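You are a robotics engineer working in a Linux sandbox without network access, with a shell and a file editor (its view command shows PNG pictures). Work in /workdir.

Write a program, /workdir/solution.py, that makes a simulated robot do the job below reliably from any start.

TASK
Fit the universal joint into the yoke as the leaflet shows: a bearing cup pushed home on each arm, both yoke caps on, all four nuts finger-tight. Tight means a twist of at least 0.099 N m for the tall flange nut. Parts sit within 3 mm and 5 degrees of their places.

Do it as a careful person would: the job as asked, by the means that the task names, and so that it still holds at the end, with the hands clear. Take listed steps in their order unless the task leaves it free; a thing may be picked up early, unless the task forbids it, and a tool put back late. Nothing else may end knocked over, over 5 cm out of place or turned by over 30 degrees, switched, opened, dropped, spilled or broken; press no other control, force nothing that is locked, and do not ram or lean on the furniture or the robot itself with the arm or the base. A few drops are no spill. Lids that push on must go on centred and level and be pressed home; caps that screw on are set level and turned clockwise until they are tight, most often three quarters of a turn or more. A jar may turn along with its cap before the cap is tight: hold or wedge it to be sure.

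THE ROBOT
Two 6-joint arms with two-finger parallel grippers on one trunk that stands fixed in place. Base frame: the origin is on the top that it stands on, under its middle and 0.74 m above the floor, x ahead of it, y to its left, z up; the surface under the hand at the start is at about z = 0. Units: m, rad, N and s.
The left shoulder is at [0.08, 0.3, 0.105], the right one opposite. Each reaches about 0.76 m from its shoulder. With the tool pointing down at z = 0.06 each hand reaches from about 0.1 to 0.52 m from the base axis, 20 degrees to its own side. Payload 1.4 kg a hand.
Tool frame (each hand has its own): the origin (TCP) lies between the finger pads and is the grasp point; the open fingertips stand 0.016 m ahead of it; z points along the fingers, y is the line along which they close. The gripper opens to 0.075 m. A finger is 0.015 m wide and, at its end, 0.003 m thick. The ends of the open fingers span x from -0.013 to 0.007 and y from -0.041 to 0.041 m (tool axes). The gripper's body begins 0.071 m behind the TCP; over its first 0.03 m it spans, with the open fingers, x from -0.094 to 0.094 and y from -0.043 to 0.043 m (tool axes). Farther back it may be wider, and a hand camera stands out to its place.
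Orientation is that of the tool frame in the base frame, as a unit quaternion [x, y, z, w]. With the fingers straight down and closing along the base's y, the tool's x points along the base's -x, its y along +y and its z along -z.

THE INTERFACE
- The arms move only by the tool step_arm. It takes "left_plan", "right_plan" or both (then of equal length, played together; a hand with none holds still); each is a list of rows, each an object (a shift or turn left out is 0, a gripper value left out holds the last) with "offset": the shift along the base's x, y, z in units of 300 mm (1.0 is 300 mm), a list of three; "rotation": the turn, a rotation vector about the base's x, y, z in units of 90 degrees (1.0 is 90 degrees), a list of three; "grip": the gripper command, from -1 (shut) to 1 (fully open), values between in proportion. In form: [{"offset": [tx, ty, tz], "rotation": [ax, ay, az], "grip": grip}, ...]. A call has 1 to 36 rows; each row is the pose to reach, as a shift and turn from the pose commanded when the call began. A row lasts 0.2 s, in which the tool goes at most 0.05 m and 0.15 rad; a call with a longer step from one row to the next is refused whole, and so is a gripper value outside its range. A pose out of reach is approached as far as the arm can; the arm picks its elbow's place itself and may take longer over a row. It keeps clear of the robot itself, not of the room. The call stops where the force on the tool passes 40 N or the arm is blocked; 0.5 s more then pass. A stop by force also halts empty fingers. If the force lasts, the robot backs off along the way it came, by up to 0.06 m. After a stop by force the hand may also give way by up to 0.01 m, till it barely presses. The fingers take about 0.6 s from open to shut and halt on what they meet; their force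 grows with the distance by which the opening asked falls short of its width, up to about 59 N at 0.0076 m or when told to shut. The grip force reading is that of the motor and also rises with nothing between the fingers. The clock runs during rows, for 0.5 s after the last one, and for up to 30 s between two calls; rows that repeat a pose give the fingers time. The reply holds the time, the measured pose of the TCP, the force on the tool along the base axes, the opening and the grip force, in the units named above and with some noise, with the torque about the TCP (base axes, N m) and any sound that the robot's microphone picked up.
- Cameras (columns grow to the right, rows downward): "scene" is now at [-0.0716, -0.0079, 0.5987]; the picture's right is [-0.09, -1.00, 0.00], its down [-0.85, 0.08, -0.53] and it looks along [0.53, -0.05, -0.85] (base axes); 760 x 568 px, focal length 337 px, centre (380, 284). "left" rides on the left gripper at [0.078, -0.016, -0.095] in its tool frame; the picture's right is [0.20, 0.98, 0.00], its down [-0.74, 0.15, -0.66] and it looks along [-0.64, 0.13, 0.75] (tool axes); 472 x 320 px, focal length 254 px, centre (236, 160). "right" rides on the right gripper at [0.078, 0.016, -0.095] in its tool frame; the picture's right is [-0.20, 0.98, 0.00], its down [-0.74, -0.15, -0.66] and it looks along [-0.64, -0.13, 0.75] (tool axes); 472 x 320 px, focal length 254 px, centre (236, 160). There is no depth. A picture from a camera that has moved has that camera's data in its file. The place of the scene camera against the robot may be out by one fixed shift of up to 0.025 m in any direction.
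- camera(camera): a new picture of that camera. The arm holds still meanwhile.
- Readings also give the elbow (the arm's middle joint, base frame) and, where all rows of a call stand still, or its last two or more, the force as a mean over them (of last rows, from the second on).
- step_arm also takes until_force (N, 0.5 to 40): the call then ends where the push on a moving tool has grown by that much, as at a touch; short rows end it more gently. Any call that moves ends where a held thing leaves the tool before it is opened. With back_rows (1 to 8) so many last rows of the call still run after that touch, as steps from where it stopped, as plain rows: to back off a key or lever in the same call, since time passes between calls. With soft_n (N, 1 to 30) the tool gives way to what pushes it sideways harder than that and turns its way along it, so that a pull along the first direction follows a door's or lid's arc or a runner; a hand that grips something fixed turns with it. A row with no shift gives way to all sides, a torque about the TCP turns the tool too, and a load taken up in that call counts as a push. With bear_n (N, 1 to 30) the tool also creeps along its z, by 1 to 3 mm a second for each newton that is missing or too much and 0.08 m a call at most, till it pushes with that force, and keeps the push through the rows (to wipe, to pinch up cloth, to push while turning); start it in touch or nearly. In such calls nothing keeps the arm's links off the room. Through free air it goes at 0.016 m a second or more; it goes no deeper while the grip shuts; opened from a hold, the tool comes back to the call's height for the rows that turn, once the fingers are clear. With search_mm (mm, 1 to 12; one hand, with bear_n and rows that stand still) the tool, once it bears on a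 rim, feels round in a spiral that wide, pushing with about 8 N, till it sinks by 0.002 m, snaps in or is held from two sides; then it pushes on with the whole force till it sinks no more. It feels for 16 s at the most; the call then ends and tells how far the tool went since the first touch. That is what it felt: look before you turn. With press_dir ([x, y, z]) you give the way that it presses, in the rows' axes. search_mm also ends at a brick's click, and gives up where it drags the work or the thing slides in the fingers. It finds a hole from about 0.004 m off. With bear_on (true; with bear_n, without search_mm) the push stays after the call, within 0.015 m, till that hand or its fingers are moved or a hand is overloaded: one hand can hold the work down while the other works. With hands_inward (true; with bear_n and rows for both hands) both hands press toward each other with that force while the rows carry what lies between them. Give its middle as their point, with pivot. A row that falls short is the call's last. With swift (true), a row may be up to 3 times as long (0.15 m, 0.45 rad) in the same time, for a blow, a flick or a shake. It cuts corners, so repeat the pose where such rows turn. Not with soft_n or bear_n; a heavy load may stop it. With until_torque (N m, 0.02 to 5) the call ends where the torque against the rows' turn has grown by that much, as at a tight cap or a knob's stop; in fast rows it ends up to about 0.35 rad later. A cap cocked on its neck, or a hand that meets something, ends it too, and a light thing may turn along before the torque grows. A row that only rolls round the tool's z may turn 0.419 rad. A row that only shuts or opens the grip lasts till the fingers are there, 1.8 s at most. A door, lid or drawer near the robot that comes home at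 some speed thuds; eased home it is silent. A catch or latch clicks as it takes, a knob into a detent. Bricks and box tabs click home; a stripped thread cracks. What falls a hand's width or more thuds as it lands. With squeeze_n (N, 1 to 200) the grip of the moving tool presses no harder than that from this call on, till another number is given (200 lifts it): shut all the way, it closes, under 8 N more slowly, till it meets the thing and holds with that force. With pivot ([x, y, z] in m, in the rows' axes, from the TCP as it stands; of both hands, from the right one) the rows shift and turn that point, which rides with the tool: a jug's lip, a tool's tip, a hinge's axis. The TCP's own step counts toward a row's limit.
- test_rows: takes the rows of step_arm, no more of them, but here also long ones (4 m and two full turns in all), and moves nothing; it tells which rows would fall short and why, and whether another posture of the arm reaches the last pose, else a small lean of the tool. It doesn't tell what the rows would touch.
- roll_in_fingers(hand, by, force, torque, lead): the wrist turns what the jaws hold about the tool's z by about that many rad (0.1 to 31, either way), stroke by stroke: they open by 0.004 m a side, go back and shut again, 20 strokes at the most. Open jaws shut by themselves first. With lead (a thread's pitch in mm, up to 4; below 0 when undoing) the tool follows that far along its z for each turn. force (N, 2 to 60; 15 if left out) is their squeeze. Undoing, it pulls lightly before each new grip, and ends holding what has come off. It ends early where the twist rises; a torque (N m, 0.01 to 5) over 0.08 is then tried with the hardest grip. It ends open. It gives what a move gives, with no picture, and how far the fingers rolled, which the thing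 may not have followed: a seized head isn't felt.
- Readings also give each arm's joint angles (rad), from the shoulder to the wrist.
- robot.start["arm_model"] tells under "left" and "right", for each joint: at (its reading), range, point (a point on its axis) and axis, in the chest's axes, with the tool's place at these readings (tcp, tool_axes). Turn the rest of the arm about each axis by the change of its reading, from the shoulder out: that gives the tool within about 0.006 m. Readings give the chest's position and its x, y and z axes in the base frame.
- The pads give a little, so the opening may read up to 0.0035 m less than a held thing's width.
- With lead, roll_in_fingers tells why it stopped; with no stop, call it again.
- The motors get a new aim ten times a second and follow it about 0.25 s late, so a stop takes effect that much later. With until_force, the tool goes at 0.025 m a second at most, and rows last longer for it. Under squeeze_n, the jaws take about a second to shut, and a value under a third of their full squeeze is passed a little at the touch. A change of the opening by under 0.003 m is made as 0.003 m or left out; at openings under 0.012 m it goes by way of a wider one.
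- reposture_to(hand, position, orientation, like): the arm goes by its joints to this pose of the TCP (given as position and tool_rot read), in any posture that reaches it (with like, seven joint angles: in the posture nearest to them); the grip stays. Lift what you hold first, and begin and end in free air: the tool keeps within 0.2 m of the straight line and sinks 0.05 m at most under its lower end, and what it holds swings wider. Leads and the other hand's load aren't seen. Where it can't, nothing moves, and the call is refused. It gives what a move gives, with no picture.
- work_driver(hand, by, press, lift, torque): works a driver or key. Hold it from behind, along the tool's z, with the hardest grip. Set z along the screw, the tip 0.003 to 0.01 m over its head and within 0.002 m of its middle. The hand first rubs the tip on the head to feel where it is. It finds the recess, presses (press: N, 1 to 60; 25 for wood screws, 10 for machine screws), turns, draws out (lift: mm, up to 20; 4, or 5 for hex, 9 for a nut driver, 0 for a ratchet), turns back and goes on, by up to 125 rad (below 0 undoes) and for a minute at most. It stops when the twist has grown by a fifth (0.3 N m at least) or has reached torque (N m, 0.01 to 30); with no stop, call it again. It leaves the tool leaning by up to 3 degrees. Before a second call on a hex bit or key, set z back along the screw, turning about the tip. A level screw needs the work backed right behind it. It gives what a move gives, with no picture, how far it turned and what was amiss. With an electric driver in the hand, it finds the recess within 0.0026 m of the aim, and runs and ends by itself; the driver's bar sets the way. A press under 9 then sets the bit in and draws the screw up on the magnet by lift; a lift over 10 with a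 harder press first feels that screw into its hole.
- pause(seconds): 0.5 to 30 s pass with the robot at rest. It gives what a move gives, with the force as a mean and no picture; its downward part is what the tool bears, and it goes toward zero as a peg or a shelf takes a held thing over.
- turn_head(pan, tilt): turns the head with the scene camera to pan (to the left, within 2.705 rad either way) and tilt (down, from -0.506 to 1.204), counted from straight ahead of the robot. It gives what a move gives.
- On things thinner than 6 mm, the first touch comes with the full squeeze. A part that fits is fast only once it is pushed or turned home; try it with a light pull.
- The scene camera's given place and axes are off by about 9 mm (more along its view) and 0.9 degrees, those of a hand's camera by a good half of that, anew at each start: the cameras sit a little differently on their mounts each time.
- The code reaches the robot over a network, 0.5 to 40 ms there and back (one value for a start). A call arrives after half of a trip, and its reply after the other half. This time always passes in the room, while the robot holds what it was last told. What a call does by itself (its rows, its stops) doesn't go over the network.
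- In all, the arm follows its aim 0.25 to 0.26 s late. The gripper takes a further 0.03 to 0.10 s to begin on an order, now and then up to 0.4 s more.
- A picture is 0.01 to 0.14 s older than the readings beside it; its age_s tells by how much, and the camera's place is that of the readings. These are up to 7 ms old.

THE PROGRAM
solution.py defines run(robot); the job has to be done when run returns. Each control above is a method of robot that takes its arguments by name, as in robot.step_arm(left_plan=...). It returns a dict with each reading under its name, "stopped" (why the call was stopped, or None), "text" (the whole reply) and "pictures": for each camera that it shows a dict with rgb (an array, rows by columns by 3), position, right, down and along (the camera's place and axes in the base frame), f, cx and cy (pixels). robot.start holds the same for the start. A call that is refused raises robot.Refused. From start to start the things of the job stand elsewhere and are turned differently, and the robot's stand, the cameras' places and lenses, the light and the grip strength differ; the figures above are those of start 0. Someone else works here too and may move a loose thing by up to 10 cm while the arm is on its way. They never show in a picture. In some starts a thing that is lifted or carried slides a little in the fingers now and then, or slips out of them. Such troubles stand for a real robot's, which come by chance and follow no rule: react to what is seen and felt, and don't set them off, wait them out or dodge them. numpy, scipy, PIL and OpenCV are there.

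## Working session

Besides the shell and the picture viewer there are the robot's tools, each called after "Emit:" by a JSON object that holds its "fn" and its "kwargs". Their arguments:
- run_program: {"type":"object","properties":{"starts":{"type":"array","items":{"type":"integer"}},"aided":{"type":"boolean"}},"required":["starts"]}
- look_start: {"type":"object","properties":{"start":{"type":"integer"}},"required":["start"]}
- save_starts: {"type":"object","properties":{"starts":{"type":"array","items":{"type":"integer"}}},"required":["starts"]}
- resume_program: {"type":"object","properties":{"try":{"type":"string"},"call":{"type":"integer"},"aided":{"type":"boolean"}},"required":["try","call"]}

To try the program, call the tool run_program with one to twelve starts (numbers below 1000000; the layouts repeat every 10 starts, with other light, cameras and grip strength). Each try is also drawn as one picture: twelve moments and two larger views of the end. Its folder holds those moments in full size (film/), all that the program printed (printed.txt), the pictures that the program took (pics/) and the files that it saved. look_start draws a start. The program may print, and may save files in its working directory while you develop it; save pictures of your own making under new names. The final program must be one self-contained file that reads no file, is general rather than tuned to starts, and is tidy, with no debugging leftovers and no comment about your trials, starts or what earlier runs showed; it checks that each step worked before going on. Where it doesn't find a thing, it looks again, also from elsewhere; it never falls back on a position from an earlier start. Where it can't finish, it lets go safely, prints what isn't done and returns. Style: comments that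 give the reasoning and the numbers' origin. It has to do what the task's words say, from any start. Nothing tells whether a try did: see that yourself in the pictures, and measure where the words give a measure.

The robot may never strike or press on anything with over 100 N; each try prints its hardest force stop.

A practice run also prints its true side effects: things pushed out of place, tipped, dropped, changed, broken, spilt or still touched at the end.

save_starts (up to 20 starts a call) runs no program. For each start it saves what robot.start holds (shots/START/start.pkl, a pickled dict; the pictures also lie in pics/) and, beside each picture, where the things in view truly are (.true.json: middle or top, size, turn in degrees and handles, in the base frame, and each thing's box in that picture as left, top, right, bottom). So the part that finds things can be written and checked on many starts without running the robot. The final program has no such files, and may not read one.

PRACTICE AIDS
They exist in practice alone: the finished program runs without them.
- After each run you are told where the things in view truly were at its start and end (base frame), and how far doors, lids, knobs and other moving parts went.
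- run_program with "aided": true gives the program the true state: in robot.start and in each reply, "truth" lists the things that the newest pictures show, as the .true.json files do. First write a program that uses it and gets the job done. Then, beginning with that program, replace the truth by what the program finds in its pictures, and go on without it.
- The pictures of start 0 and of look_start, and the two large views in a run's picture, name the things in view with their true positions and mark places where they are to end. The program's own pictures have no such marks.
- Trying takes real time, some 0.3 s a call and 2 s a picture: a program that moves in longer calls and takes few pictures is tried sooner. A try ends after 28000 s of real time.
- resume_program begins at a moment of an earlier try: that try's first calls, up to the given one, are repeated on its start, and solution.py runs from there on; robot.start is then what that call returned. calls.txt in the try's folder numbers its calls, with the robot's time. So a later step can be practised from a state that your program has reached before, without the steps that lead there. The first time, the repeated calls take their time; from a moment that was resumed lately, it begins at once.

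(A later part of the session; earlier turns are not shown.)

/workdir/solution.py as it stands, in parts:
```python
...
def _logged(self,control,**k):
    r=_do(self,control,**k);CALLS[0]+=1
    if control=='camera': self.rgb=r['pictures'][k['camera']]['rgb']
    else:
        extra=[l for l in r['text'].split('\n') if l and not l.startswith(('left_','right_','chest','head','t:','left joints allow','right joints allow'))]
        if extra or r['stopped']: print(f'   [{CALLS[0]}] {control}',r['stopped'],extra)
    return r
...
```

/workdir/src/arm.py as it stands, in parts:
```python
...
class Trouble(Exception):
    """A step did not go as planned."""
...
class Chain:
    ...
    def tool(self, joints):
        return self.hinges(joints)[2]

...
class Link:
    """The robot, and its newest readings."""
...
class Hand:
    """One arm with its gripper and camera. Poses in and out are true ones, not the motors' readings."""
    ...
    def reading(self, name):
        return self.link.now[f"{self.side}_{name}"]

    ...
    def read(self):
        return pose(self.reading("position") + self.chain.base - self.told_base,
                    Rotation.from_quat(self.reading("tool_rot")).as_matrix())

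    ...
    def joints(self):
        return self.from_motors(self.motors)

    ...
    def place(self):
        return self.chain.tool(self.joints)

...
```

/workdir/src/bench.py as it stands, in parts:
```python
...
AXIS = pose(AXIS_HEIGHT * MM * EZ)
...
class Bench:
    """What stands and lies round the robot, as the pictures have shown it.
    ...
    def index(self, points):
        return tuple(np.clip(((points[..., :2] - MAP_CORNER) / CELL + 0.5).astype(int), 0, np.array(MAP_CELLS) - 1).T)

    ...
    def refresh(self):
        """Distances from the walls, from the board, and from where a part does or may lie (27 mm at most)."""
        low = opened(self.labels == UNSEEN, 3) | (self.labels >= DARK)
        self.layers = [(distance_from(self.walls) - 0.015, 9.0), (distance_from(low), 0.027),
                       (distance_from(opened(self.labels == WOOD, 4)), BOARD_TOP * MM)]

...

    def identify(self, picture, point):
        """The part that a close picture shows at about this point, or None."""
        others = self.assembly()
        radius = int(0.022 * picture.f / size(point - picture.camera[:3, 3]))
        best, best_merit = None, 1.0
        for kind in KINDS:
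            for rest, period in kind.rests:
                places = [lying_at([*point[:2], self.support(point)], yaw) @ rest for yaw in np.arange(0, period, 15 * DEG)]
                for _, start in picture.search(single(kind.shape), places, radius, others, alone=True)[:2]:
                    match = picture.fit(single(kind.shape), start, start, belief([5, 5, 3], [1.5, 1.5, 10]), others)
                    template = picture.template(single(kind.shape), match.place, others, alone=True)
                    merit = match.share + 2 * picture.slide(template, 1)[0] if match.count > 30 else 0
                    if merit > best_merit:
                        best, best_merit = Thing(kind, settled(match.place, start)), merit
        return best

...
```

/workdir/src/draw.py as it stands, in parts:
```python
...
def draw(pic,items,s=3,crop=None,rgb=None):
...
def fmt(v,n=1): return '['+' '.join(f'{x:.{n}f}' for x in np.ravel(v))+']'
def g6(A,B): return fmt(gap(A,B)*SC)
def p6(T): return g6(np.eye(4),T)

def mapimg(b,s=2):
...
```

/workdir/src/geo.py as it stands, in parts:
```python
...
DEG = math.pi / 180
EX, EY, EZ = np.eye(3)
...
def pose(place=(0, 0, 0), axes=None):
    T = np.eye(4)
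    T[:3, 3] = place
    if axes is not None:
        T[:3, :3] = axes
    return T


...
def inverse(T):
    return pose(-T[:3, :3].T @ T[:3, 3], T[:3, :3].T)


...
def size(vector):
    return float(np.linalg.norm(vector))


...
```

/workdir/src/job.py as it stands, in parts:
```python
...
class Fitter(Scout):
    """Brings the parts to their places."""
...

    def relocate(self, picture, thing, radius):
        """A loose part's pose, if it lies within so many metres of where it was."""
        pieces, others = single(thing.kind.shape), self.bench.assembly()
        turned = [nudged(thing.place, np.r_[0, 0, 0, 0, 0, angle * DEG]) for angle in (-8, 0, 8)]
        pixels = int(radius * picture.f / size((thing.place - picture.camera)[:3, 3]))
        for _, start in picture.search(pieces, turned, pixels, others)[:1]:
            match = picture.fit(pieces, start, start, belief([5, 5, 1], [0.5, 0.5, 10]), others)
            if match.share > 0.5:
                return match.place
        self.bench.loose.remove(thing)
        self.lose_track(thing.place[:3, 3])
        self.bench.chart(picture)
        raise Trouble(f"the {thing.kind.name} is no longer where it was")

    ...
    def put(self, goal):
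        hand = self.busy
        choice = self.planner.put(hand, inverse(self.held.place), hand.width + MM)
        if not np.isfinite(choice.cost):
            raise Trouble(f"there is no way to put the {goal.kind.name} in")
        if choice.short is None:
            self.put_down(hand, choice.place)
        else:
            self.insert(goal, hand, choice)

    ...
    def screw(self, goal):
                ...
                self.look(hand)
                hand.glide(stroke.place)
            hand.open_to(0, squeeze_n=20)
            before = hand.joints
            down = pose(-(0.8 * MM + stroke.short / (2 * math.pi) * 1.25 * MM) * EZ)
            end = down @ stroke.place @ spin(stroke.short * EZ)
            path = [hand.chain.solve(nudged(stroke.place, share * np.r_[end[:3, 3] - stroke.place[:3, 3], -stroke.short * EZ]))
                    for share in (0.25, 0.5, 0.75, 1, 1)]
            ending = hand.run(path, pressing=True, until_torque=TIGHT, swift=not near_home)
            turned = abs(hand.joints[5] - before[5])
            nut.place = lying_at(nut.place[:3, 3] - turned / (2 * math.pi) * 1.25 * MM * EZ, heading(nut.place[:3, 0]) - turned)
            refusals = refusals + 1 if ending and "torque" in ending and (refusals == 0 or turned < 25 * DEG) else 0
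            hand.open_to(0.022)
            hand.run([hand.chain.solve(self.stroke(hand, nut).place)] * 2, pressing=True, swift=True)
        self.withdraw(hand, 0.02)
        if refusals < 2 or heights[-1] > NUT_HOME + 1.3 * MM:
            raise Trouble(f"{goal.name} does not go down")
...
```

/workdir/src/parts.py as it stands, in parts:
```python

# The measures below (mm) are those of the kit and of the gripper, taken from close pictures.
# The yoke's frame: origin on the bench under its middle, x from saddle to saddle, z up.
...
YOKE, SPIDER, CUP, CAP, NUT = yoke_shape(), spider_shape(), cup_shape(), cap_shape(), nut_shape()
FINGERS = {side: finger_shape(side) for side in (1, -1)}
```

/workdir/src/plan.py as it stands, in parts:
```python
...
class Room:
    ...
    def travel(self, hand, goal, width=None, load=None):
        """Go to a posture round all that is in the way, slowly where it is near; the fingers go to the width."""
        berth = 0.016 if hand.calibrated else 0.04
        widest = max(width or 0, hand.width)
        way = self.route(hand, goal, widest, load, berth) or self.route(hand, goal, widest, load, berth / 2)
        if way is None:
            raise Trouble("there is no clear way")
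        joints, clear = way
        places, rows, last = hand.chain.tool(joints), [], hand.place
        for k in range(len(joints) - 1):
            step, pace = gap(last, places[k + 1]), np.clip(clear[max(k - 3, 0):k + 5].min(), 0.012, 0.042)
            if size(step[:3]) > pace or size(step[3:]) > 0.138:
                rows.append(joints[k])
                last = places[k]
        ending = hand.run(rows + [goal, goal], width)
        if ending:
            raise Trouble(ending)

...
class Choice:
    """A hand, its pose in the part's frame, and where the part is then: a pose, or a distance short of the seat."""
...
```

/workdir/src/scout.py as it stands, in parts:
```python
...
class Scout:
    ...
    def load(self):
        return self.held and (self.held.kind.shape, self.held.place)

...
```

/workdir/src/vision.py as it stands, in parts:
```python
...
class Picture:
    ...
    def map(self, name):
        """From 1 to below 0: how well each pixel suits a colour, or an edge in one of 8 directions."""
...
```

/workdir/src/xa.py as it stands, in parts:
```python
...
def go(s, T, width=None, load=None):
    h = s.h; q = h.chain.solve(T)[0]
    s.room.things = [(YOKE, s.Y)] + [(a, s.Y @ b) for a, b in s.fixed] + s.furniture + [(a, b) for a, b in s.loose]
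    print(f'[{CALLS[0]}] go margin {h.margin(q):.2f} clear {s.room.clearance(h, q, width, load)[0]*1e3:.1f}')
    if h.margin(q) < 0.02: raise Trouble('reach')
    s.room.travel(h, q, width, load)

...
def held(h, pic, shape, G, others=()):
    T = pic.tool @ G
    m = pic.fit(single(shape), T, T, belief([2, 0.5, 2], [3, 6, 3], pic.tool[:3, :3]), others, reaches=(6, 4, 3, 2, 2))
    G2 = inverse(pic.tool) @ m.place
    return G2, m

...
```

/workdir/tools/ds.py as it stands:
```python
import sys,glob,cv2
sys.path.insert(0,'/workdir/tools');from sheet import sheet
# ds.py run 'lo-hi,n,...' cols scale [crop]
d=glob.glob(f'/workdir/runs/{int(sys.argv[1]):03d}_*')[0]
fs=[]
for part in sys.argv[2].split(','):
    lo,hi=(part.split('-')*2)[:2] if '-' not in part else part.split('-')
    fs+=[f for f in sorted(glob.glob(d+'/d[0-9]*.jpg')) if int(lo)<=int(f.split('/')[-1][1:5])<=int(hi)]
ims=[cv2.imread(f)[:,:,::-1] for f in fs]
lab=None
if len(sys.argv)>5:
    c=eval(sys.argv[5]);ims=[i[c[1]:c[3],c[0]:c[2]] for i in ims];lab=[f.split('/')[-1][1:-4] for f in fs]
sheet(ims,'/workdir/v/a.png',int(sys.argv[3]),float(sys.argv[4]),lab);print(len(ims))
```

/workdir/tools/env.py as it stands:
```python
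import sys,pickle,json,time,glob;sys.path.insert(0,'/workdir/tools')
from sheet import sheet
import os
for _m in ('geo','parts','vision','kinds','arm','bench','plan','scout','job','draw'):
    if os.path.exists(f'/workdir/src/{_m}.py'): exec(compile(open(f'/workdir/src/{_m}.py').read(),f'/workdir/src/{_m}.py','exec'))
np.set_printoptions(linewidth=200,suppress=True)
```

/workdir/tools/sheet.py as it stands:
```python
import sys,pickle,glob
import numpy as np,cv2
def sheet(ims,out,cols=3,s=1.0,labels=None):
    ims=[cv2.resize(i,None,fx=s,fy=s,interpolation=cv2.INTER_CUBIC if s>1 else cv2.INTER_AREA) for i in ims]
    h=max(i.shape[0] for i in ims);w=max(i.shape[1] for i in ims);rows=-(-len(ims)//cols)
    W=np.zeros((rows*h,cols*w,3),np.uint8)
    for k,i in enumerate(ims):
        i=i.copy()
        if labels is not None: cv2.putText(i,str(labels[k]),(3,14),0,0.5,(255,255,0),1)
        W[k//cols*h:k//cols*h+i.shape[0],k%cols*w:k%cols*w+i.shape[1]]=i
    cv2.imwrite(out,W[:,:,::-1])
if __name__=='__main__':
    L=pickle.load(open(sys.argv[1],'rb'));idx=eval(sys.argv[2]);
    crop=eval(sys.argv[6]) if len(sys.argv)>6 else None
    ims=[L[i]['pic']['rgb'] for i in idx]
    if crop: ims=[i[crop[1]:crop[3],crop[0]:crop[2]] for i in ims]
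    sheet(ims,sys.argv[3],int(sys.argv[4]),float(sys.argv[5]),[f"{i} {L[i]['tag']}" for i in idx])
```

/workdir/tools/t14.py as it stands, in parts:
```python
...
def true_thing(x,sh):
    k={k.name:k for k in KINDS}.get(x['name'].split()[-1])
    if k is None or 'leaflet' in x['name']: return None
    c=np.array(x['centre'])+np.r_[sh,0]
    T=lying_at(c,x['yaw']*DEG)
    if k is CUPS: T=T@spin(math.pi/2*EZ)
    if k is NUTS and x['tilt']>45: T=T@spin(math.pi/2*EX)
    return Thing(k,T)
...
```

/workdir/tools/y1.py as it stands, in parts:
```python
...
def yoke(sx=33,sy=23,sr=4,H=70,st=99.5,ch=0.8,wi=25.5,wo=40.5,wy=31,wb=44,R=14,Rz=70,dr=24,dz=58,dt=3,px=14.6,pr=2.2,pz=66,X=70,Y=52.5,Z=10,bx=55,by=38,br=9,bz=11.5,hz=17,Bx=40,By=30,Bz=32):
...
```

```bash
cd /workdir; sed -i "s/T=T@spin(math.pi\/2\*EX)/T=T@spin(-math.pi\/2*EX)/" tools/t14.py
cat > src/dbg.py <<'EOF'


# ---- development only: logs, overlays, checkpoints
import time as _time, traceback as _tb, builtins as _bi
class _P(_pk.Pickler):
    def persistent_id(s,o):
        if o is s.robot: return ('robot',)
        if isinstance(o,type) and globals().get(o.__name__) is o and o.__module__==__name__: return ('g',o.__name__)
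        if isinstance(o,(Shape,Kind)):
            for k in ('YOKE','SPIDER','CUP','CAP','NUT','CRADLE','LEAFLET','SPIDERS','CUPS','CAPS','NUTS'):
                if globals()[k] is o: return ('g',k)
            for k,v in FINGERS.items():
                if v is o: return ('f',k)
class _U(_pk.Unpickler):
    def persistent_load(s,i): return s.robot if i[0]=='robot' else globals()[i[1]] if i[0]=='g' else FINGERS[i[1]]
CALLS=[0];_F=[None];_T0=_time.time();_cur=[None]
_out=open('log.txt','w')
def log(*a): _bi.print(f'[{CALLS[0]}]',*a,file=_out,flush=True)
def print(*a): log('PRINT',*a); _bi.print(*a)
def keep(f):
    import gzip
    pl,f.planner=f.planner,None; pics=f.link.now.pop('pictures',None); cells=f.bench.cells; f.bench.cells=None; lay=f.bench.layers; f.bench.layers=None
    with gzip.open(f'ck_{CALLS[0]:04d}.pkl','wb') as o:
        p=_P(o);p.robot=f.link.robot;p.dump((CALLS[0],f))
    f.planner=pl; f.bench.cells=cells; f.bench.layers=lay
    if pics: f.link.now['pictures']=pics
def restore(path,robot):
    import gzip
    with gzip.open(path,'rb') as o:
        u=_U(o);u.robot=robot;CALLS[0],f=u.load()
    f.bench.cells=Bench(f.bench.yoke).cells; f.bench.refresh(); _F[0]=f
    return f
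def _name(sh): return next((k for k in ('YOKE','SPIDER','CUP','CAP','NUT') if globals()[k] is sh),'fingers')
def _flush():
    c=_cur[0]
    if c is None: return
    n,pic,rgb,fits,tag=c; _cur[0]=None
    items=[(sh,pic.camera@T) for sh,(T,m) in fits.items()]
    im=draw(pic,items,2,rgb=rgb); cv2.putText(im,f'{n} {tag} '+' '.join(f'{_name(sh)[:3]}{m.share:.2f}' for sh,(T,m) in fits.items()),(3,20),0,0.8,(255,255,0),2)
    cv2.imwrite(f'd{n:04d}.jpg',im[:,:,::-1],[1,88])
_do=Link.do;_tag=['']
def _logged(self,control,**k):
    r=_do(self,control,**k);CALLS[0]+=1
    if control=='camera': self.rgb=r['pictures'][k['camera']]['rgb']
    else:
        extra=[l for l in r['text'].split('\n') if l and not l.startswith(('left_','right_','chest','head','t:','left joints allow','right joints allow'))]
        if extra or r['stopped']: log('   ',control,r['stopped'],extra)
    return r
Link.do=_logged
_look=Hand.look
def _look2(self,*a,**k):
    _flush(); pic=_look(self,*a,**k); _cur[0]=(CALLS[0],pic,self.link.rgb,{},self.side[0]+' '+_tag[0])
    with open(f'p{CALLS[0]:04d}.pkl','wb') as o: _pk.dump(dict(side=self.side,camera=pic.camera,tool=pic.tool,mount=self.mount,width=self.width,tint=pic.bench_tint,truth=self.link.now.get('truth')),o)
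    return pic
Hand.look=_look2
_fit=Picture.fit
def _fit2(self,pieces,start,expected,*a,**k):
    m=_fit(self,pieces,start,expected,*a,**k); c=_cur[0]
    if c and c[1] is self and len(pieces)==1:
        sh=pieces[0][0]
        if sh not in c[3] or m.share>c[3][sh][1].share: c[3][sh]=(inverse(self.camera)@m.place,m)
        if _tag[0]!='take_in' or sh is YOKE:
            e=AXIS if sh is YOKE else np.eye(4)
            if not(sh is YOKE and _tag[0]=='calibrate'): log(f'      fit {_name(sh)} {m.share:.2f} n{m.count}',g6(expected@e,m.place@e))
    return m
Picture.fit=_fit2
_LAY={0:(0.225,-0.12),1:(0.225,-0.12),2:(0.274,-0.095),3:(0.227,-0.193),4:(0.275,-0.043),5:(0.275,-0.043),7:(0.275,-0.043),8:(0.275,-0.043),6:(0.225,-0.195),9:(0.275,-0.145)}
def _shift(f):
    y=f.bench.yoke[:2,3]; return np.r_[y-min(map(np.array,_LAY.values()),key=lambda p:size(p-y)),0]
def true_near(f,name,p):
    ts=[t for t in f.link.now.get('truth') or [] if t['name'].endswith(name)]
    if not ts: return ''
    t=min(ts,key=lambda t:size(t['centre']+_shift(f)-p))
    return f"truth {fmt((t['centre']+_shift(f)-p)*1e3,0)} y{t['yaw']} t{t['tilt']}"
def yo(T): return p6(inverse(_F[0].bench.yoke)@T)
def _d(x):
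    if isinstance(x,Hand): return x.side
    if isinstance(x,Goal): return x.name
    if isinstance(x,Kind): return x.name
    if isinstance(x,Thing): return f'{x.kind.name}{p6(x.place)} '+true_near(_F[0],x.kind.name,x.place[:3,3])
    if isinstance(x,Choice): return f'Choice({x.cost:.1f} {x.hand and x.hand.side} w={x.width} short={x.short} '+(f'grasp{p6(x.grasp)}' if x.grasp is not None else '')+(f' place{p6(x.place)}' if x.place is not None else '')+')'
    if isinstance(x,np.ndarray): return p6(x) if x.shape==(4,4) else fmt(x*1e3) if x.size<=12 else 'array'
    if isinstance(x,float): return f'{x:.4f}'
    return '' if isinstance(x,(Picture,list)) or x is None else str(x)
def trace(cls,name,tag=False,after=None,before=None,args=True):
    old=getattr(cls,name)
    def new(self,*a,**k):
        t=_time.process_time(); was=_tag[0]
        if before: before(self,*a)
        if tag: _tag[0]=name; log(f'> {name}',*map(_d,a),f't={_F[0].link.now["t"]} real={_time.time()-_T0:.0f}')
        try: r=old(self,*a,**k)
        finally: _tag[0]=was
        if not tag: log(f'   {name}',*(map(_d,a) if args else ()),'->',_d(r),f'({_time.process_time()-t:.1f}s)',after(self,r,*a) if after else '')
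        elif after: log(f'< {name}',after(self,r,*a))
        return r
    setattr(cls,name,new)
def _state(h,*a): return f'at{p6(h.place)} w={h.width*1e3:.1f} g={h.reading("gripper_force")} F={h.reading("ft_force")} M={h.reading("torque")}'
def _map(f,*a): cv2.imwrite(f'm{CALLS[0]:04d}.png',mapimg(f.bench)[0:660,50:950,::-1]); return ''
for _n in ('pick','put','finish'): trace(Fitter,_n,True,before=lambda f,*a:keep(f))
for _n in ('insert','put_down','push','screw','check','visit','rescan','park'): trace(Fitter,_n,True)
trace(Fitter,'survey',True,after=lambda f,r:_map(f)+p6(f.bench.yoke)+' leaflet '+' '.join(p6(T) for _,T in f.bench.leaflet))
trace(Fitter,'take_in',True,after=_map)
trace(Fitter,'calibrate',True,after=lambda f,r,h:_map(f)+f'errors {fmt(h.errors/DEG)} base {fmt((h.chain.base-h.told_base)*1e3)} true {fmt(_shift(f)*1e3)} mount {g6(h.told_mount,h.mount)} {h.mount_share:.2f}')
trace(Hand,'calibrate',args=False)
trace(Bench,'identify');trace(Planner,'pick');trace(Planner,'put');trace(Fitter,'find');trace(Fitter,'stroke')
trace(Fitter,'relocate',args=False,after=lambda f,r,pic,t,*a:true_near(f,t.kind.name,r[:3,3]))
trace(Fitter,'watch',args=False,after=lambda f,r,h:f'held{p6(f.held.place)} in yoke{yo(r.tool@f.held.place)} '+true_near(f,f.held.kind.name,(r.tool@f.held.place)[:3,3]))
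trace(Fitter,'measure',args=False,after=lambda f,r,pic,g,*a:f'{r.share:.2f} n{r.count} in yoke{yo(r.place)} '+true_near(f,g.kind.name,r.place[:3,3]))
trace(Hand,'glide',args=False,after=lambda h,r,*a:f'miss{g6(a[-1],h.place)} '+_state(h))
trace(Hand,'open_to',after=_state);trace(Hand,'press',args=False,after=lambda h,r,*a:f'miss{g6(a[0],h.place)} '+_state(h))
trace(Room,'travel',args=False,after=lambda s,r,h,q,*a:f'{h.side} miss{g6(h.chain.tool(q),h.place)} q={fmt(h.joints/DEG,0)}')
_run0=Hand.run
def _run2(h,*a,**k):
    q=h.joints; r=_run0(h,*a,**k)
    if 'until_torque' in k: log(f'   turn {r} by {(h.joints[5]-q[5])/DEG:.0f}',_state(h))
    return r
Hand.run=_run2
_init=Fitter.__init__
def _init2(f,robot):
    if RESUME: f.__dict__.update(restore(RESUME,robot).__dict__); f.link.now.update(robot.start)
    else: _init(f,robot)
    _F[0]=f
Fitter.__init__=_init2
_achieve=Fitter.achieve
def _achieve2(f,g):
    if f.goals.index(g)>=UNTIL: raise Trouble('enough')
    _achieve(f,g)
Fitter.achieve=_achieve2
_run=run
def run(robot):
    try: _run(robot)
    except Exception: print(_tb.format_exc())
    _flush(); log('end t',_F[0].link.now['t'],f'real {_time.time()-_T0:.0f} cpu {_time.process_time():.0f}')
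EOF
cat > tools/x.sh <<'EOF'
#!/bin/bash
# x.sh [until] [checkpoint] -> development build ; x.sh final -> clean build
cd /workdir; M="src/geo.py src/parts.py src/vision.py src/kinds.py src/arm.py src/bench.py src/plan.py src/scout.py src/job.py"
if [ "$1" = final ]; then tools/mk.sh $M; exit; fi
echo -e "\nUNTIL=${1:-99};RESUME='${2:+/workdir/$2}'" > v/cfg.py
tools/mk.sh $M src/draw.py v/cfg.py src/dbg.py $3
EOF
chmod +x tools/x.sh; rm -f src/xa.py src/xb.py src/xlib.py src/e?.py src/fit0.py; tools/x.sh 2; python3 tools/t14.py '(0,)' | grep nut
```

```text
first nut                    [154 -135 7] direct [0.3 0.3] | r 4.5 w15 lean30 seat 0.5 short 0 lean60 strokes 0.5/210 inf/0 0.7s
second nut                   [380 -36 7] direct [0.3 0.3] | r 0.7 w13 lean20 seat 0.3 short 0 lean20 strokes 0.6/195 inf/0 0.5s
third nut                    [404 -224 7] direct [0.3 0.3] | r 0.7 w13 lean10 seat 0.3 short 0 lean10 strokes 0.5/210 inf/0 0.4s
fourth nut                   [323 -369 15] direct [0.3 0.3] | r 0.7 w13 lean10 seat 0.3 short 0 lean10 strokes 0.6/195 inf/0 0.4s
```

Emit:
{"fn": "run_program", "kwargs": {"starts": [9], "aided": true}}

```text
start 9: the program ran to its end; ended at 308 s after 196 calls; force stops 0; side effects: none; picture: runs/030_start9/film.png
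truly, at the start (base frame, m): new joint spider middle [0.357, -0.038, 0.012], turned 80.0 degrees; bearing cup middle [0.305, -0.289, 0.022], turned -86.0 degrees; bearing cup middle [0.309, -0.345, 0.022], turned -86.0 degrees; bearing cup middle [0.314, -0.401, 0.022], turned -86.0 degrees; yoke cap middle [0.409, 0.051, 0.01], turned 40.0 degrees; yoke cap middle [0.182, 0.176, 0.01], turned 135.0 degrees; tall flange nut middle [0.199, -0.201, 0.007], turned -51.0 degrees; tall flange nut middle [0.132, -0.164, 0.007], turned 67.0 degrees; tall flange nut middle [0.352, -0.221, 0.007], turned -88.0 degrees; joint parts board middle [0.28, -0.376, 0.008], turned -86.0 degrees; universal joint leaflet middle [0.589, -0.161, 0.133], turned -83.0 degrees; scrap tray middle [0.275, -0.61, 0.015], turned -90.0 degrees
truly, at the end (base frame, m): new joint spider middle [0.276, -0.146, 0.066], turned 90.0 degrees; bearing cup middle [0.306, -0.294, 0.022], turned -84.0 degrees; bearing cup middle [0.313, -0.35, 0.022], turned -83.0 degrees; bearing cup middle [0.315, -0.405, 0.021], turned -83.0 degrees; bearing cup middle [0.324, -0.461, 0.021], turned -83.0 degrees; yoke cap middle [0.409, 0.051, 0.01], turned 40.0 degrees; yoke cap middle [0.182, 0.176, 0.01], turned 135.0 degrees; tall flange nut middle [0.199, -0.201, 0.007], turned -51.0 degrees; tall flange nut middle [0.155, -0.44, 0.007], turned 170.0 degrees; tall flange nut middle [0.132, -0.164, 0.007], turned 67.0 degrees; tall flange nut middle [0.352, -0.221, 0.007], turned -88.0 degrees; joint parts board middle [0.284, -0.381, 0.008], turned -84.0 degrees; universal joint leaflet middle [0.589, -0.161, 0.133], turned -83.0 degrees; scrap tray middle [0.275, -0.61, 0.015], turned -90.0 degrees
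Working on the cup of the first saddle: the cup is no longer where it was.
Working on the cup of the first saddle: the cup is no longer where it was.
Working on the cup of the first saddle: the cup is no longer where it was.
Working on the cup of the first saddle: the cup is no longer where it was.
Working on the cup of the first saddle: the cup is no longer where it was.
Working on the cup of the first saddle: the fingers did not close on the cup as they should.
Working on the cup of the first saddle: the fingers did not close on the cup as they should.
Working on the cup of the first saddle: the fingers did not close on the cup as they should.
Working on the cup of the first saddle: the cup is no longer where it was.
Working on the cup of the first saddle: the cup is no longer where it was.
Working on the cup of the first saddle: the fingers did not close on the cup as they should.
Working on the cup of the first saddle: the cup is no longer where it was.
Working on the cup of the first saddle: the cup is no longer where it was.
Stopped: the cup is no longer where it was.
Not done: the cup of the first saddle, the cup of the second saddle, the cup of the first free arm, the cup of the second free arm, the first cap, the second cap, the first nut, the second nut, the third nut, the fourth nut.
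```

```bash
cd /workdir; head -150 runs/030_start9/log.txt | cut -c1-250; tail -1 runs/030_start9/log.txt
```

```text
[0] > survey t=0.0 real=1
[4] < survey [255.1 -156.8 0.0 0.0 0.0 -89.9] leaflet [555.5 -114.0 0.0 0.0 0.0 -84.0]
[4] > pick the spider t=4.4 real=8
[4] > visit [335.2 -51.6 8.0] t=4.4 real=8
[4] > calibrate left t=4.4 real=8
[4] > park t=4.4 real=8
[5]    travel ->  (0.1s) left miss[0.3 2.3 -0.2 0.3 0.0 0.4] q=[-64 14 85 53 5 9]
[6]    calibrate -> [0.0] (0.1s) 
[7]    travel ->  (0.1s) left miss[0.6 -1.7 -1.0 -0.0 -0.2 -0.1] q=[-39 10 93 54 40 58]
[8]    calibrate -> [0.2 0.2] (0.1s) 
[9]    travel ->  (0.1s) left miss[-1.2 -0.4 3.4 -0.7 0.2 -0.1] q=[-49 37 48 84 29 68]
[10]    calibrate -> [0.5 0.8 1.0] (0.1s) 
[11]    travel ->  (0.1s) left miss[0.0 0.5 -2.7 0.3 0.4 -0.4] q=[-54 -14 120 32 15 16]
[12]    calibrate -> [1.5 1.1 1.1 1.2] (0.1s) 
[13]    travel ->  (0.1s) left miss[0.7 -1.1 -0.0 -0.1 -0.2 0.7] q=[-49 3 108 32 27 31]
[14]    calibrate -> [1.3 0.9 1.2 1.4 0.7] (0.1s) 
[15]    travel ->  (0.1s) left miss[-0.8 -1.1 0.9 -0.0 0.6 -0.3] q=[-52 25 67 69 24 49]
[16]    calibrate -> [1.5 1.1 0.9 1.3 0.9 1.3] (0.1s) 
[16] < calibrate errors [-0.3 -1.3 0.8 -0.5 -2.0 -0.0 -0.0 2.1 0.7 0.2 0.0 -0.0] base [-21.1 -17.1 0.0] true [-19.9 -11.8 0.0] mount [-8.1 -0.6 2.2 0.4 0.1 -0.2] 0.96
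[16] > visit [335.2 -51.6 8.0]   t=24.3 real=28
[17]    travel ->  (0.1s) left miss[-1.1 1.1 1.0 0.1 -0.1 -0.7] q=[-46 34 69 66 10 43]
[18]       fit YOKE 0.66 n141 [1.2 0.4 -0.1 0.5 0.2 -0.1]
[18] > take_in  [335.2 -51.6 8.0] t=26.4 real=30
[18]    identify  [342.4 -51.8 8.0] -> spider[335.8 -49.5 12.0 0.0 0.0 80.3] truth [1 -0 0] y80.0 t0 (2.0s) 
[18] < take_in 
[18]    find spider [255.1 -156.8 0.0] -> spider[335.8 -49.5 12.0 0.0 0.0 80.3] truth [1 -0 0] y80.0 t0 (6.3s) 
[18]    pick spider[335.8 -49.5 12.0 0.0 0.0 80.3] truth [1 -0 0] y80.0 t0 -> Choice(0.8 left w=0.034 short=None grasp[4.1 4.1 19.6 144.5 59.8 -52.6]) (0.0s) 
[19]    travel ->  (0.1s) left miss[0.3 0.9 -3.0 0.4 0.1 -0.0] q=[-47 14 109 17 5 6]
[20]       fit YOKE 0.77 n150 [-0.6 -1.6 0.1 -0.4 -0.3 1.2]
[20]       fit SPIDER 0.74 n225 [-0.9 0.5 0.0 0.3 0.1 -0.9]
[20]    relocate -> [338.0 -50.5 12.0 0.3 -0.1 79.3] (0.2s) truth [-1 1 -0] y80.0 t0
[21]    glide ->  (0.0s) miss[0.1 -0.0 3.4 0.0 0.1 0.0] at[334.9 -45.8 47.0 66.8 126.5 -24.0] w=48.0 g=0.1 F=[-0.2, 0.6, 1.9] M=[0.05, 0.03, -0.05]
[22]       fit YOKE 0.61 n152 [-0.3 -0.0 -0.7 0.6 -0.0 -0.0]
[22]       fit SPIDER 0.73 n240 [1.6 -1.5 -0.9 0.0 0.3 -0.2]
[22]    relocate -> [337.9 -51.1 11.1 0.2 0.2 79.1] (0.2s) truth [-1 1 1] y80.0 t0
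[23]    glide ->  (0.0s) miss[0.4 0.2 -0.2 -0.5 -0.2 0.3] at[335.2 -46.1 30.5 66.3 126.1 -24.9] w=48.0 g=0.0 F=[-0.4, 0.3, 2.6] M=[0.04, 0.02, -0.08]
[24]       fit YOKE 0.68 n122 [-0.6 0.3 -0.2 0.0 0.1 -1.2]
[24]       fit SPIDER 0.67 n221 [2.6 -1.7 -0.8 -0.4 0.1 1.3]
[24]    relocate -> [336.6 -49.8 11.2 -0.3 0.4 80.3] (0.2s) truth [1 0 1] y80.0 t0
[25]    open_to 0 ->  (0.0s) at[334.1 -44.6 30.5 64.9 126.6 -24.3] w=33.5 g=30.8 F=[1.0, 0.4, 1.6] M=[0.13, 0.02, 0.01]
[26]    glide ->  (0.0s) miss[-5.3 4.8 -9.5 1.7 1.5 -0.1] at[328.9 -39.9 56.0 65.9 128.6 -23.6] w=33.5 g=30.6 F=[1.0, 0.1, -5.7] M=[-0.04, -0.03, -0.05]
[27]       fit YOKE 0.63 n169 [0.4 -0.3 2.1 -0.6 0.2 -0.2]
[27]       fit SPIDER 0.68 n209 [-0.2 0.1 0.0 0.2 0.5 0.3]
[27]    watch ->  (0.1s) held[8.3 -0.1 18.2 -143.9 -59.4 53.2] in yoke[-113.7 75.7 36.0 2.9 3.0 170.7] truth [0 0 0] y80.0 t2
[27] > put the spider t=38.6 real=42
[27]    put left [3.9 3.9 19.3 143.9 59.4 -53.2] 0.0345 -> Choice(0.3 left w=None short=0.0  place[0.0 0.0 0.0 0.0 0.0 180.0]) (0.0s) 
[27] > insert the spider left Choice(0.3 left w=None short=0.0  place[0.0 0.0 0.0 0.0 0.0 180.0]) t=38.6 real=42
[28]    travel ->  (2.0s) left miss[0.9 2.8 1.9 1.0 -0.4 -0.1] q=[-68 22 88 33 -15 -17]
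[29]       fit YOKE 0.78 n248 [1.6 -0.7 1.8 -0.3 0.4 0.1]
[29]       fit SPIDER 0.66 n194 [-0.6 0.5 0.1 0.1 -0.0 -0.3]
[29]    watch ->  (0.1s) held[8.9 -0.1 17.6 -143.7 -59.8 53.2] in yoke[-4.2 -1.4 89.2 2.1 -1.3 179.5] truth [1 -0 -0] y89.0 t1
[30]    glide ->  (0.0s) miss[0.2 0.9 -0.2 0.3 -0.1 -0.1] at[252.0 -152.5 103.0 53.9 130.4 -19.4] w=33.5 g=30.0 F=[-2.4, 3.7, -4.6] M=[0.09, 0.01, -0.02]
[31]       fit YOKE 0.82 n232 [1.8 0.5 -0.6 0.0 0.0 0.1]
[31]       fit SPIDER 0.64 n190 [0.3 -0.4 -0.1 -0.2 -0.0 0.1]
[31]    watch ->  (0.1s) held[8.5 -0.2 18.1 -143.9 -59.6 53.0] in yoke[-0.0 -1.2 84.2 0.0 0.3 -180.0] truth [0 -0 -0] y90.0 t0
[32]    glide ->  (0.0s) miss[0.2 -1.1 1.0 -0.1 -0.2 0.2] at[251.7 -154.1 101.3 53.6 130.3 -19.5] w=33.5 g=30.6 F=[0.2, 0.1, -1.8] M=[0.08, 0.01, 0.05]
[33]       fit YOKE 0.76 n232 [-0.6 0.1 -0.2 0.2 0.0 0.1]
[33]       fit SPIDER 0.64 n190 [0.1 -0.1 -0.1 -0.0 -0.1 -0.2]
[33]    watch ->  (0.1s) held[8.5 -0.2 18.2 -143.8 -59.9 52.8] in yoke[1.3 1.0 82.1 -0.5 -0.5 180.0] truth [-0 0 -0] y90.0 t0
[34]    glide ->  (0.0s) miss[0.2 -0.8 -0.3 -0.4 0.1 0.0] at[251.6 -153.7 100.1 53.5 130.6 -20.0] w=33.5 g=30.2 F=[-0.9, 3.2, -3.5] M=[-0.02, -0.04, -0.04]
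[35]       fit YOKE 0.71 n236 [0.3 0.0 0.4 -0.1 0.2 0.0]
[35]       fit SPIDER 0.67 n184 [0.1 -0.1 -0.0 -0.1 -0.1 0.0]
[35]    watch ->  (0.1s) held[8.4 -0.2 18.3 -143.9 -59.9 52.7] in yoke[1.0 -0.1 80.2 0.6 0.2 -180.0] truth [0 0 -0] y90.0 t0
[36]    glide ->  (0.0s) miss[0.3 -1.2 -0.0 -0.4 -0.1 0.1] at[251.6 -154.1 100.4 53.5 130.6 -19.7] w=33.5 g=31.1 F=[-2.5, 4.6, -5.1] M=[-0.03, -0.03, 0.03]
[37]       fit YOKE 0.79 n235 [0.1 0.0 -0.0 0.1 -0.2 0.1]
[37]       fit SPIDER 0.71 n187 [-0.1 0.1 0.0 0.1 0.1 0.0]
[37]    watch ->  (0.1s) held[8.5 -0.2 18.3 -143.8 -59.8 52.9] in yoke[1.3 0.2 81.0 0.6 -0.4 -180.0] truth [1 0 -0] y90.0 t1
[38]    glide ->  (0.0s) miss[-1.0 1.1 0.2 -0.0 0.4 -0.1] at[250.3 -151.8 85.1 54.0 130.9 -19.8] w=33.5 g=30.6 F=[-1.5, -0.3, -1.4] M=[0.08, 0.09, 0.04]
[39]       fit YOKE 0.74 n265 [-0.8 0.1 -0.3 0.0 -0.1 -0.2]
[39]       fit SPIDER 0.69 n152 [-0.4 0.4 0.2 0.3 0.1 0.3]
[39]    watch ->  (0.1s) held[8.7 -0.2 17.8 -143.8 -59.5 53.4] in yoke[-1.3 -0.8 66.3 -0.4 -1.1 -179.7] truth [1 -0 -0] y90.0 t1
[40]    glide ->  (0.0s) miss[-0.2 -0.1 1.3 -0.0 0.2 -0.2] at[251.4 -153.2 85.5 54.2 130.3 -20.1] w=33.5 g=30.4 F=[1.4, -2.8, 2.2] M=[0.14, 0.07, 0.02]
[41]    open_to 0.0405 ->  (0.0s) at[251.0 -153.1 85.1 54.2 130.4 -20.1] w=40.5 g=0.0 F=[0.0, -0.4, 0.5] M=[0.02, 0.02, 0.0]
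[42]    glide ->  (0.0s) miss[3.8 -7.5 4.1 -1.7 -1.0 -0.1] at[243.9 -149.1 110.2 53.2 128.7 -21.2] w=40.5 g=0.0 F=[1.1, -1.4, -0.9] M=[-0.03, 0.0, -0.07]
[42] > finish the spider t=56.3 real=60
[42] > check the spider t=56.3 real=60
[42] > visit [255.1 -156.8 78.0] spider[254.8 -156.8 66.3 -0.2 0.2 -90.1] truth [1 -1 -0] y90.0 t0 [0.0 0.0 1000.0] t=56.3 real=60
[43]    travel ->  (0.1s) left miss[-0.4 1.0 0.5 0.3 0.6 -0.3] q=[-70 9 102 28 -17 -18]
[44]       fit YOKE 0.72 n262 [1.1 -0.7 0.8 -0.1 0.5 0.1]
[44]       fit SPIDER 0.72 n190 [-0.3 0.4 0.6 -0.1 -0.7 -0.4]
[44]       fit SPIDER 0.64 n188 [0.5 -0.9 -0.3 0.2 -0.1 -0.5]
[44]       fit SPIDER 0.69 n189 [0.5 -0.9 -1.6 -0.1 -0.2 -0.7]
[44]    measure -> <<run_path>.Match object at 0x7fd14bc72040> (0.3s) 0.72 n190 in yoke[-0.4 -0.3 66.6 0.7 -0.1 -0.4] truth [1 -1 -1] y90.0 t0
[44] > pick the cup of the first saddle t=58.5 real=63
[44] > visit [112.8 -178.2 8.0] t=58.5 real=63
[45]    travel ->  (0.2s) left miss[0.8 1.4 0.6 -0.3 -0.1 1.1] q=[-77 6 122 7 9 9]
[46]       fit YOKE 0.73 n173 [-0.3 -0.9 1.3 0.4 0.7 0.3]
[46] > take_in  [112.8 -178.2 8.0] t=63.0 real=66
[46]    identify  [112.8 -178.2 8.0] -> nut[112.2 -176.6 6.5 0.0 0.0 37.3] truth [-0 1 0] y67.0 t0 (2.0s) 
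[46] < take_in 
[46] > visit [303.8 -341.7 8.0] t=63.0 real=68
[46] > calibrate right t=63.0 real=68
[46] > park t=63.0 real=68
[47]    travel ->  (0.4s) left miss[-0.7 -2.2 0.5 -0.6 -0.4 -0.7] q=[-1 23 75 80 -1 1]
[48]    travel ->  (0.1s) right miss[0.9 -0.8 -0.7 0.0 -0.0 -0.0] q=[36 -14 105 74 -2 -9]
[49]    calibrate -> [0.1] (0.1s) 
[50]    travel ->  (0.1s) right miss[-1.3 1.3 0.3 -0.0 0.3 0.1] q=[80 -26 127 69 44 75]
[51]    calibrate -> [0.2 0.3] (0.1s) 
[52]    travel ->  (0.1s) right miss[0.8 -2.3 0.3 -0.3 -0.3 -0.4] q=[-7 -24 126 71 -44 -79]
[53]    calibrate -> [0.2 0.2 0.1] (0.1s) 
[54]    travel ->  (0.1s) right miss[-2.2 2.2 -0.6 0.9 0.6 0.5] q=[12 -20 115 71 -28 -60]
[55]    calibrate -> [0.5 0.1 0.5 0.8] (0.1s) 
[56]    travel ->  (0.1s) right miss[1.1 0.0 0.1 -0.1 0.2 0.1] q=[56 -21 115 69 24 52]
[57]    calibrate -> [0.4 0.4 0.5 0.8 0.5] (0.1s) 
[58]    travel ->  (0.1s) right miss[0.0 0.4 -0.1 -0.4 0.3 -0.3] q=[68 -43 136 57 34 43]
[59]    calibrate -> [0.3 0.5 0.4 0.8 0.5 1.1] (0.1s) 
[59] < calibrate errors [0.5 -0.8 0.4 -3.3 0.5 0.9 0.0 1.2 -0.6 -1.5 0.0 0.0] base [-32.9 -13.6 0.0] true [-19.9 -11.8 0.0] mount [-2.6 -1.1 -0.0 0.1 0.4 -0.2] 0.96
[59] > visit [303.8 -341.7 8.0]   t=96.6 real=93
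[60]    travel ->  (0.2s) right miss[0.2 -1.1 1.7 -0.4 -0.4 -0.5] q=[3 -20 134 39 16 29]
[61]       fit YOKE 0.00 n0 [0.0 0.0 0.0 0.0 0.0 0.0]
[61] > take_in  [303.8 -341.7 8.0] t=100.1 real=95
[61]    identify  [314.0 -307.3 8.0] -> cup[293.6 -303.4 13.5 0.0 0.0 5.6] truth [-9 3 8] y-86.0 t90 (2.0s) 
[61] < take_in 
[61]    find cup [255.1 -156.8 0.0] -> cup[293.6 -303.4 13.5 0.0 0.0 5.6] truth [-9 3 8] y-86.0 t90 (9.2s) 
[61]    pick cup[293.6 -303.4 13.5 0.0 0.0 5.6] truth [-9 3 8] y-86.0 t90 -> Choice(4.1 right w=0.027 short=None grasp[-11.7 0.0 11.9 0.0 140.0 0.0]) (0.1s) 
[62]    travel ->  (0.1s) right miss[-0.4 -0.3 -1.5 -0.0 0.4 0.4] q=[0 -29 147 22 -4 -4]
[63]       fit YOKE 0.87 n22 [0.6 0.2 0.3 -0.2 -0.2 0.2]
[63]       fit CUP 0.53 n85 [-2.3 0.1 1.8 0.0 -0.3 10.1]
[63]    relocate -> [303.1 -300.8 15.3 0.0 -0.3 7.7] (0.1s) truth [-18 0 7] y-86.0 t90
[63] > pick the cup of the first saddle t=105.0 real=101
[63]    find cup [255.1 -156.8 0.0] -> cup[303.1 -300.8 13.5 0.0 0.0 7.7] truth [-18 0 8] y-86.0 t90 (0.0s) 
[63]    pick cup[303.1 -300.8 13.5 0.0 0.0 7.7] truth [-18 0 8] y-86.0 t90 -> Choice(4.1 right w=0.027 short=None grasp[-13.7 0.0 10.8 0.0 130.0 0.0]) (0.1s) 
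[64]    travel ->  (0.1s) right miss[0.5 -0.3 0.7 0.1 -0.1 -0.3] q=[-1 -36 156 10 -6 -5]
[65]       fit YOKE 0.93 n19 [0.7 1.4 0.7 -0.2 0.0 0.2]
[65]       fit CUP 0.42 n83 [-0.8 0.5 0.4 0.0 -0.1 8.6]
[65] PRINT Working on the cup of the first saddle: the cup is no longer where it was.
[65] > pick the cup of the first saddle t=106.7 real=104
[65] > visit [325.0 -454.6 8.0] t=106.7 real=104
[66]    travel ->  (0.1s) right miss[1.7 -1.2 -0.8 0.1 -0.3 0.2] q=[-28 -9 128 32 -7 -12]
[67]       fit YOKE 0.00 n0 [0.0 0.0 0.0 0.0 0.0 0.0]
[67] > take_in  [325.0 -454.6 8.0] t=110.3 real=106
[67]    identify  [327.9 -477.4 8.0] -> cup[302.7 -470.1 13.5 0.0 0.0 3.9] truth [-5 1 8] y-86.0 t90 (2.0s) 
[67] < take_in 
[67]    find cup [303.1 -300.8 0.0] -> cup[302.7 -470.1 13.5 0.0 0.0 3.9] truth [-5 1 8] y-86.0 t90 (2.3s) 
[67]    pick cup[302.7 -470.1 13.5 0.0 0.0 3.9] truth [-5 1 8] y-86.0 t90 -> Choice(3.7 right w=0.027 short=None grasp[-11.7 0.0 11.9 0.0 140.0 0.0]) (0.1s) 
[68]    travel ->  (0.1s) right miss[-1.7 2.2 -0.6 -0.1 0.3 -0.3] q=[-40 -10 134 25 -26 -36]
[69]       fit YOKE 0.00 n0 [0.0 0.0 0.0 0.0 0.0 0.0]
[69]       fit CUP 0.60 n84 [-1.3 -0.1 1.2 0.0 -0.2 9.1]
[69]    relocate -> [318.5 -471.5 14.7 0.0 -0.2 5.0] (0.1s) truth [-20 3 7] y-86.0 t90
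[69] > pick the cup of the first saddle t=114.4 real=111
[69]    find cup [303.1 -300.8 0.0] -> cup[318.5 -471.5 13.5 0.0 0.0 5.0] truth [-20 3 8] y-86.0 t90 (0.0s) 
[69]    pick cup[318.5 -471.5 13.5 0.0 0.0 5.0] truth [-20 3 8] y-86.0 t90 -> Choice(3.7 right w=0.027 short=None grasp[-11.7 0.0 11.9 0.0 140.0 0.0]) (0.1s) 
[70]    travel ->  (0.1s) right miss[-1.4 0.2 -1.2 -0.1 0.1 0.2] q=[-39 -7 131 24 -26 -37]
[71]       fit CUP 0.48 n84 [-3.2 -0.4 1.2 -0.0 -0.1 0.7]
[71] PRINT Working on the cup of the first saddle: the cup is no longer where it was.
[71] > pick the cup of the first saddle t=115.8 real=113
[71] > visit [354.0 -466.7 8.0] t=115.8 real=113
[72]    travel ->  (0.1s) right miss[2.4 -0.1 1.8 0.3 -0.2 0.3] q=[-34 4 113 42 -23 -45]
[73] > take_in  [354.0 -466.7 8.0] t=118.4 real=115
[73]    identify  [325.2 -461.6 8.0] -> cup[305.9 -466.8 13.5 0.0 0.0 2.2] truth [-8 -2 8] y-86.0 t90 (1.9s) 
[196] end t 308.0 real 311 cpu 102
```

```bash
cd /workdir; cat > tools/lib.py <<'EOF'
exec(open('/workdir/tools/env.py').read())
from PIL import Image
def rundir(n): return glob.glob(f'/workdir/runs/{int(n):03d}_*')[0]
def shot(d,n,side=None):
    f=glob.glob(f'{d}/pics/{n:03d}_{side or "*"}.png')[0]; j=json.load(open(f[:-4]+'.json')); j['rgb']=np.array(Image.open(f).convert('RGB')); return j
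def handpic(d,n):
    m=pickle.load(open(f'{d}/p{n:04d}.pkl','rb')); p=Picture(shot(d,n,m['side']),m['tint']); p.camera=m['camera']; p.tool=m['tool']
    p.in_front=[(FINGERS[s],inverse(m['mount'])@pose(s*m['width']/2*EY)) for s in (1,-1)]; p.meta=m; return p
import gzip
class _R: Refused=KeyError
class _U(pickle.Unpickler):
    def persistent_load(s,i): return _R() if i[0]=='robot' else globals()[i[1]] if i[0]=='g' else FINGERS[i[1]]
def ck(d,n):
    _,f=_U(gzip.open(f'{d}/ck_{n:04d}.pkl')).load(); f.bench.cells=Bench(f.bench.yoke).cells; f.bench.refresh(); return f
EOF
ls runs/030_start9 | head -30; ls runs/030_start9/pics | head -20; cat runs/030_start9/pics/049_right.json; python3 tools/ds.py 30 '49-61,63' 4 0.48
```

```text
calls.txt
ck_0004.pkl
ck_0027.pkl
ck_0042.pkl
ck_0044.pkl
ck_0063.pkl
ck_0065.pkl
ck_0069.pkl
ck_0071.pkl
ck_0075.pkl
ck_0081.pkl
ck_0091.pkl
ck_0097.pkl
ck_0099.pkl
ck_0110.pkl
ck_0119.pkl
ck_0130.pkl
ck_0134.pkl
ck_0140.pkl
ck_0142.pkl
ck_0146.pkl
ck_0155.pkl
ck_0157.pkl
ck_0159.pkl
ck_0163.pkl
ck_0165.pkl
ck_0167.pkl
ck_0169.pkl
ck_0171.pkl
ck_0173.pkl
000_left.json
000_left.png
000_right.json
000_right.png
000_scene.json
000_scene.png
002_scene.json
002_scene.png
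004_scene.json
004_scene.png
007_left.json
007_left.png
009_left.json
009_left.png
012_left.json
012_left.png
014_left.json
014_left.png
017_left.json
017_left.png
8cat: runs/030_start9/pics/049_right.json: No such file or directory
```

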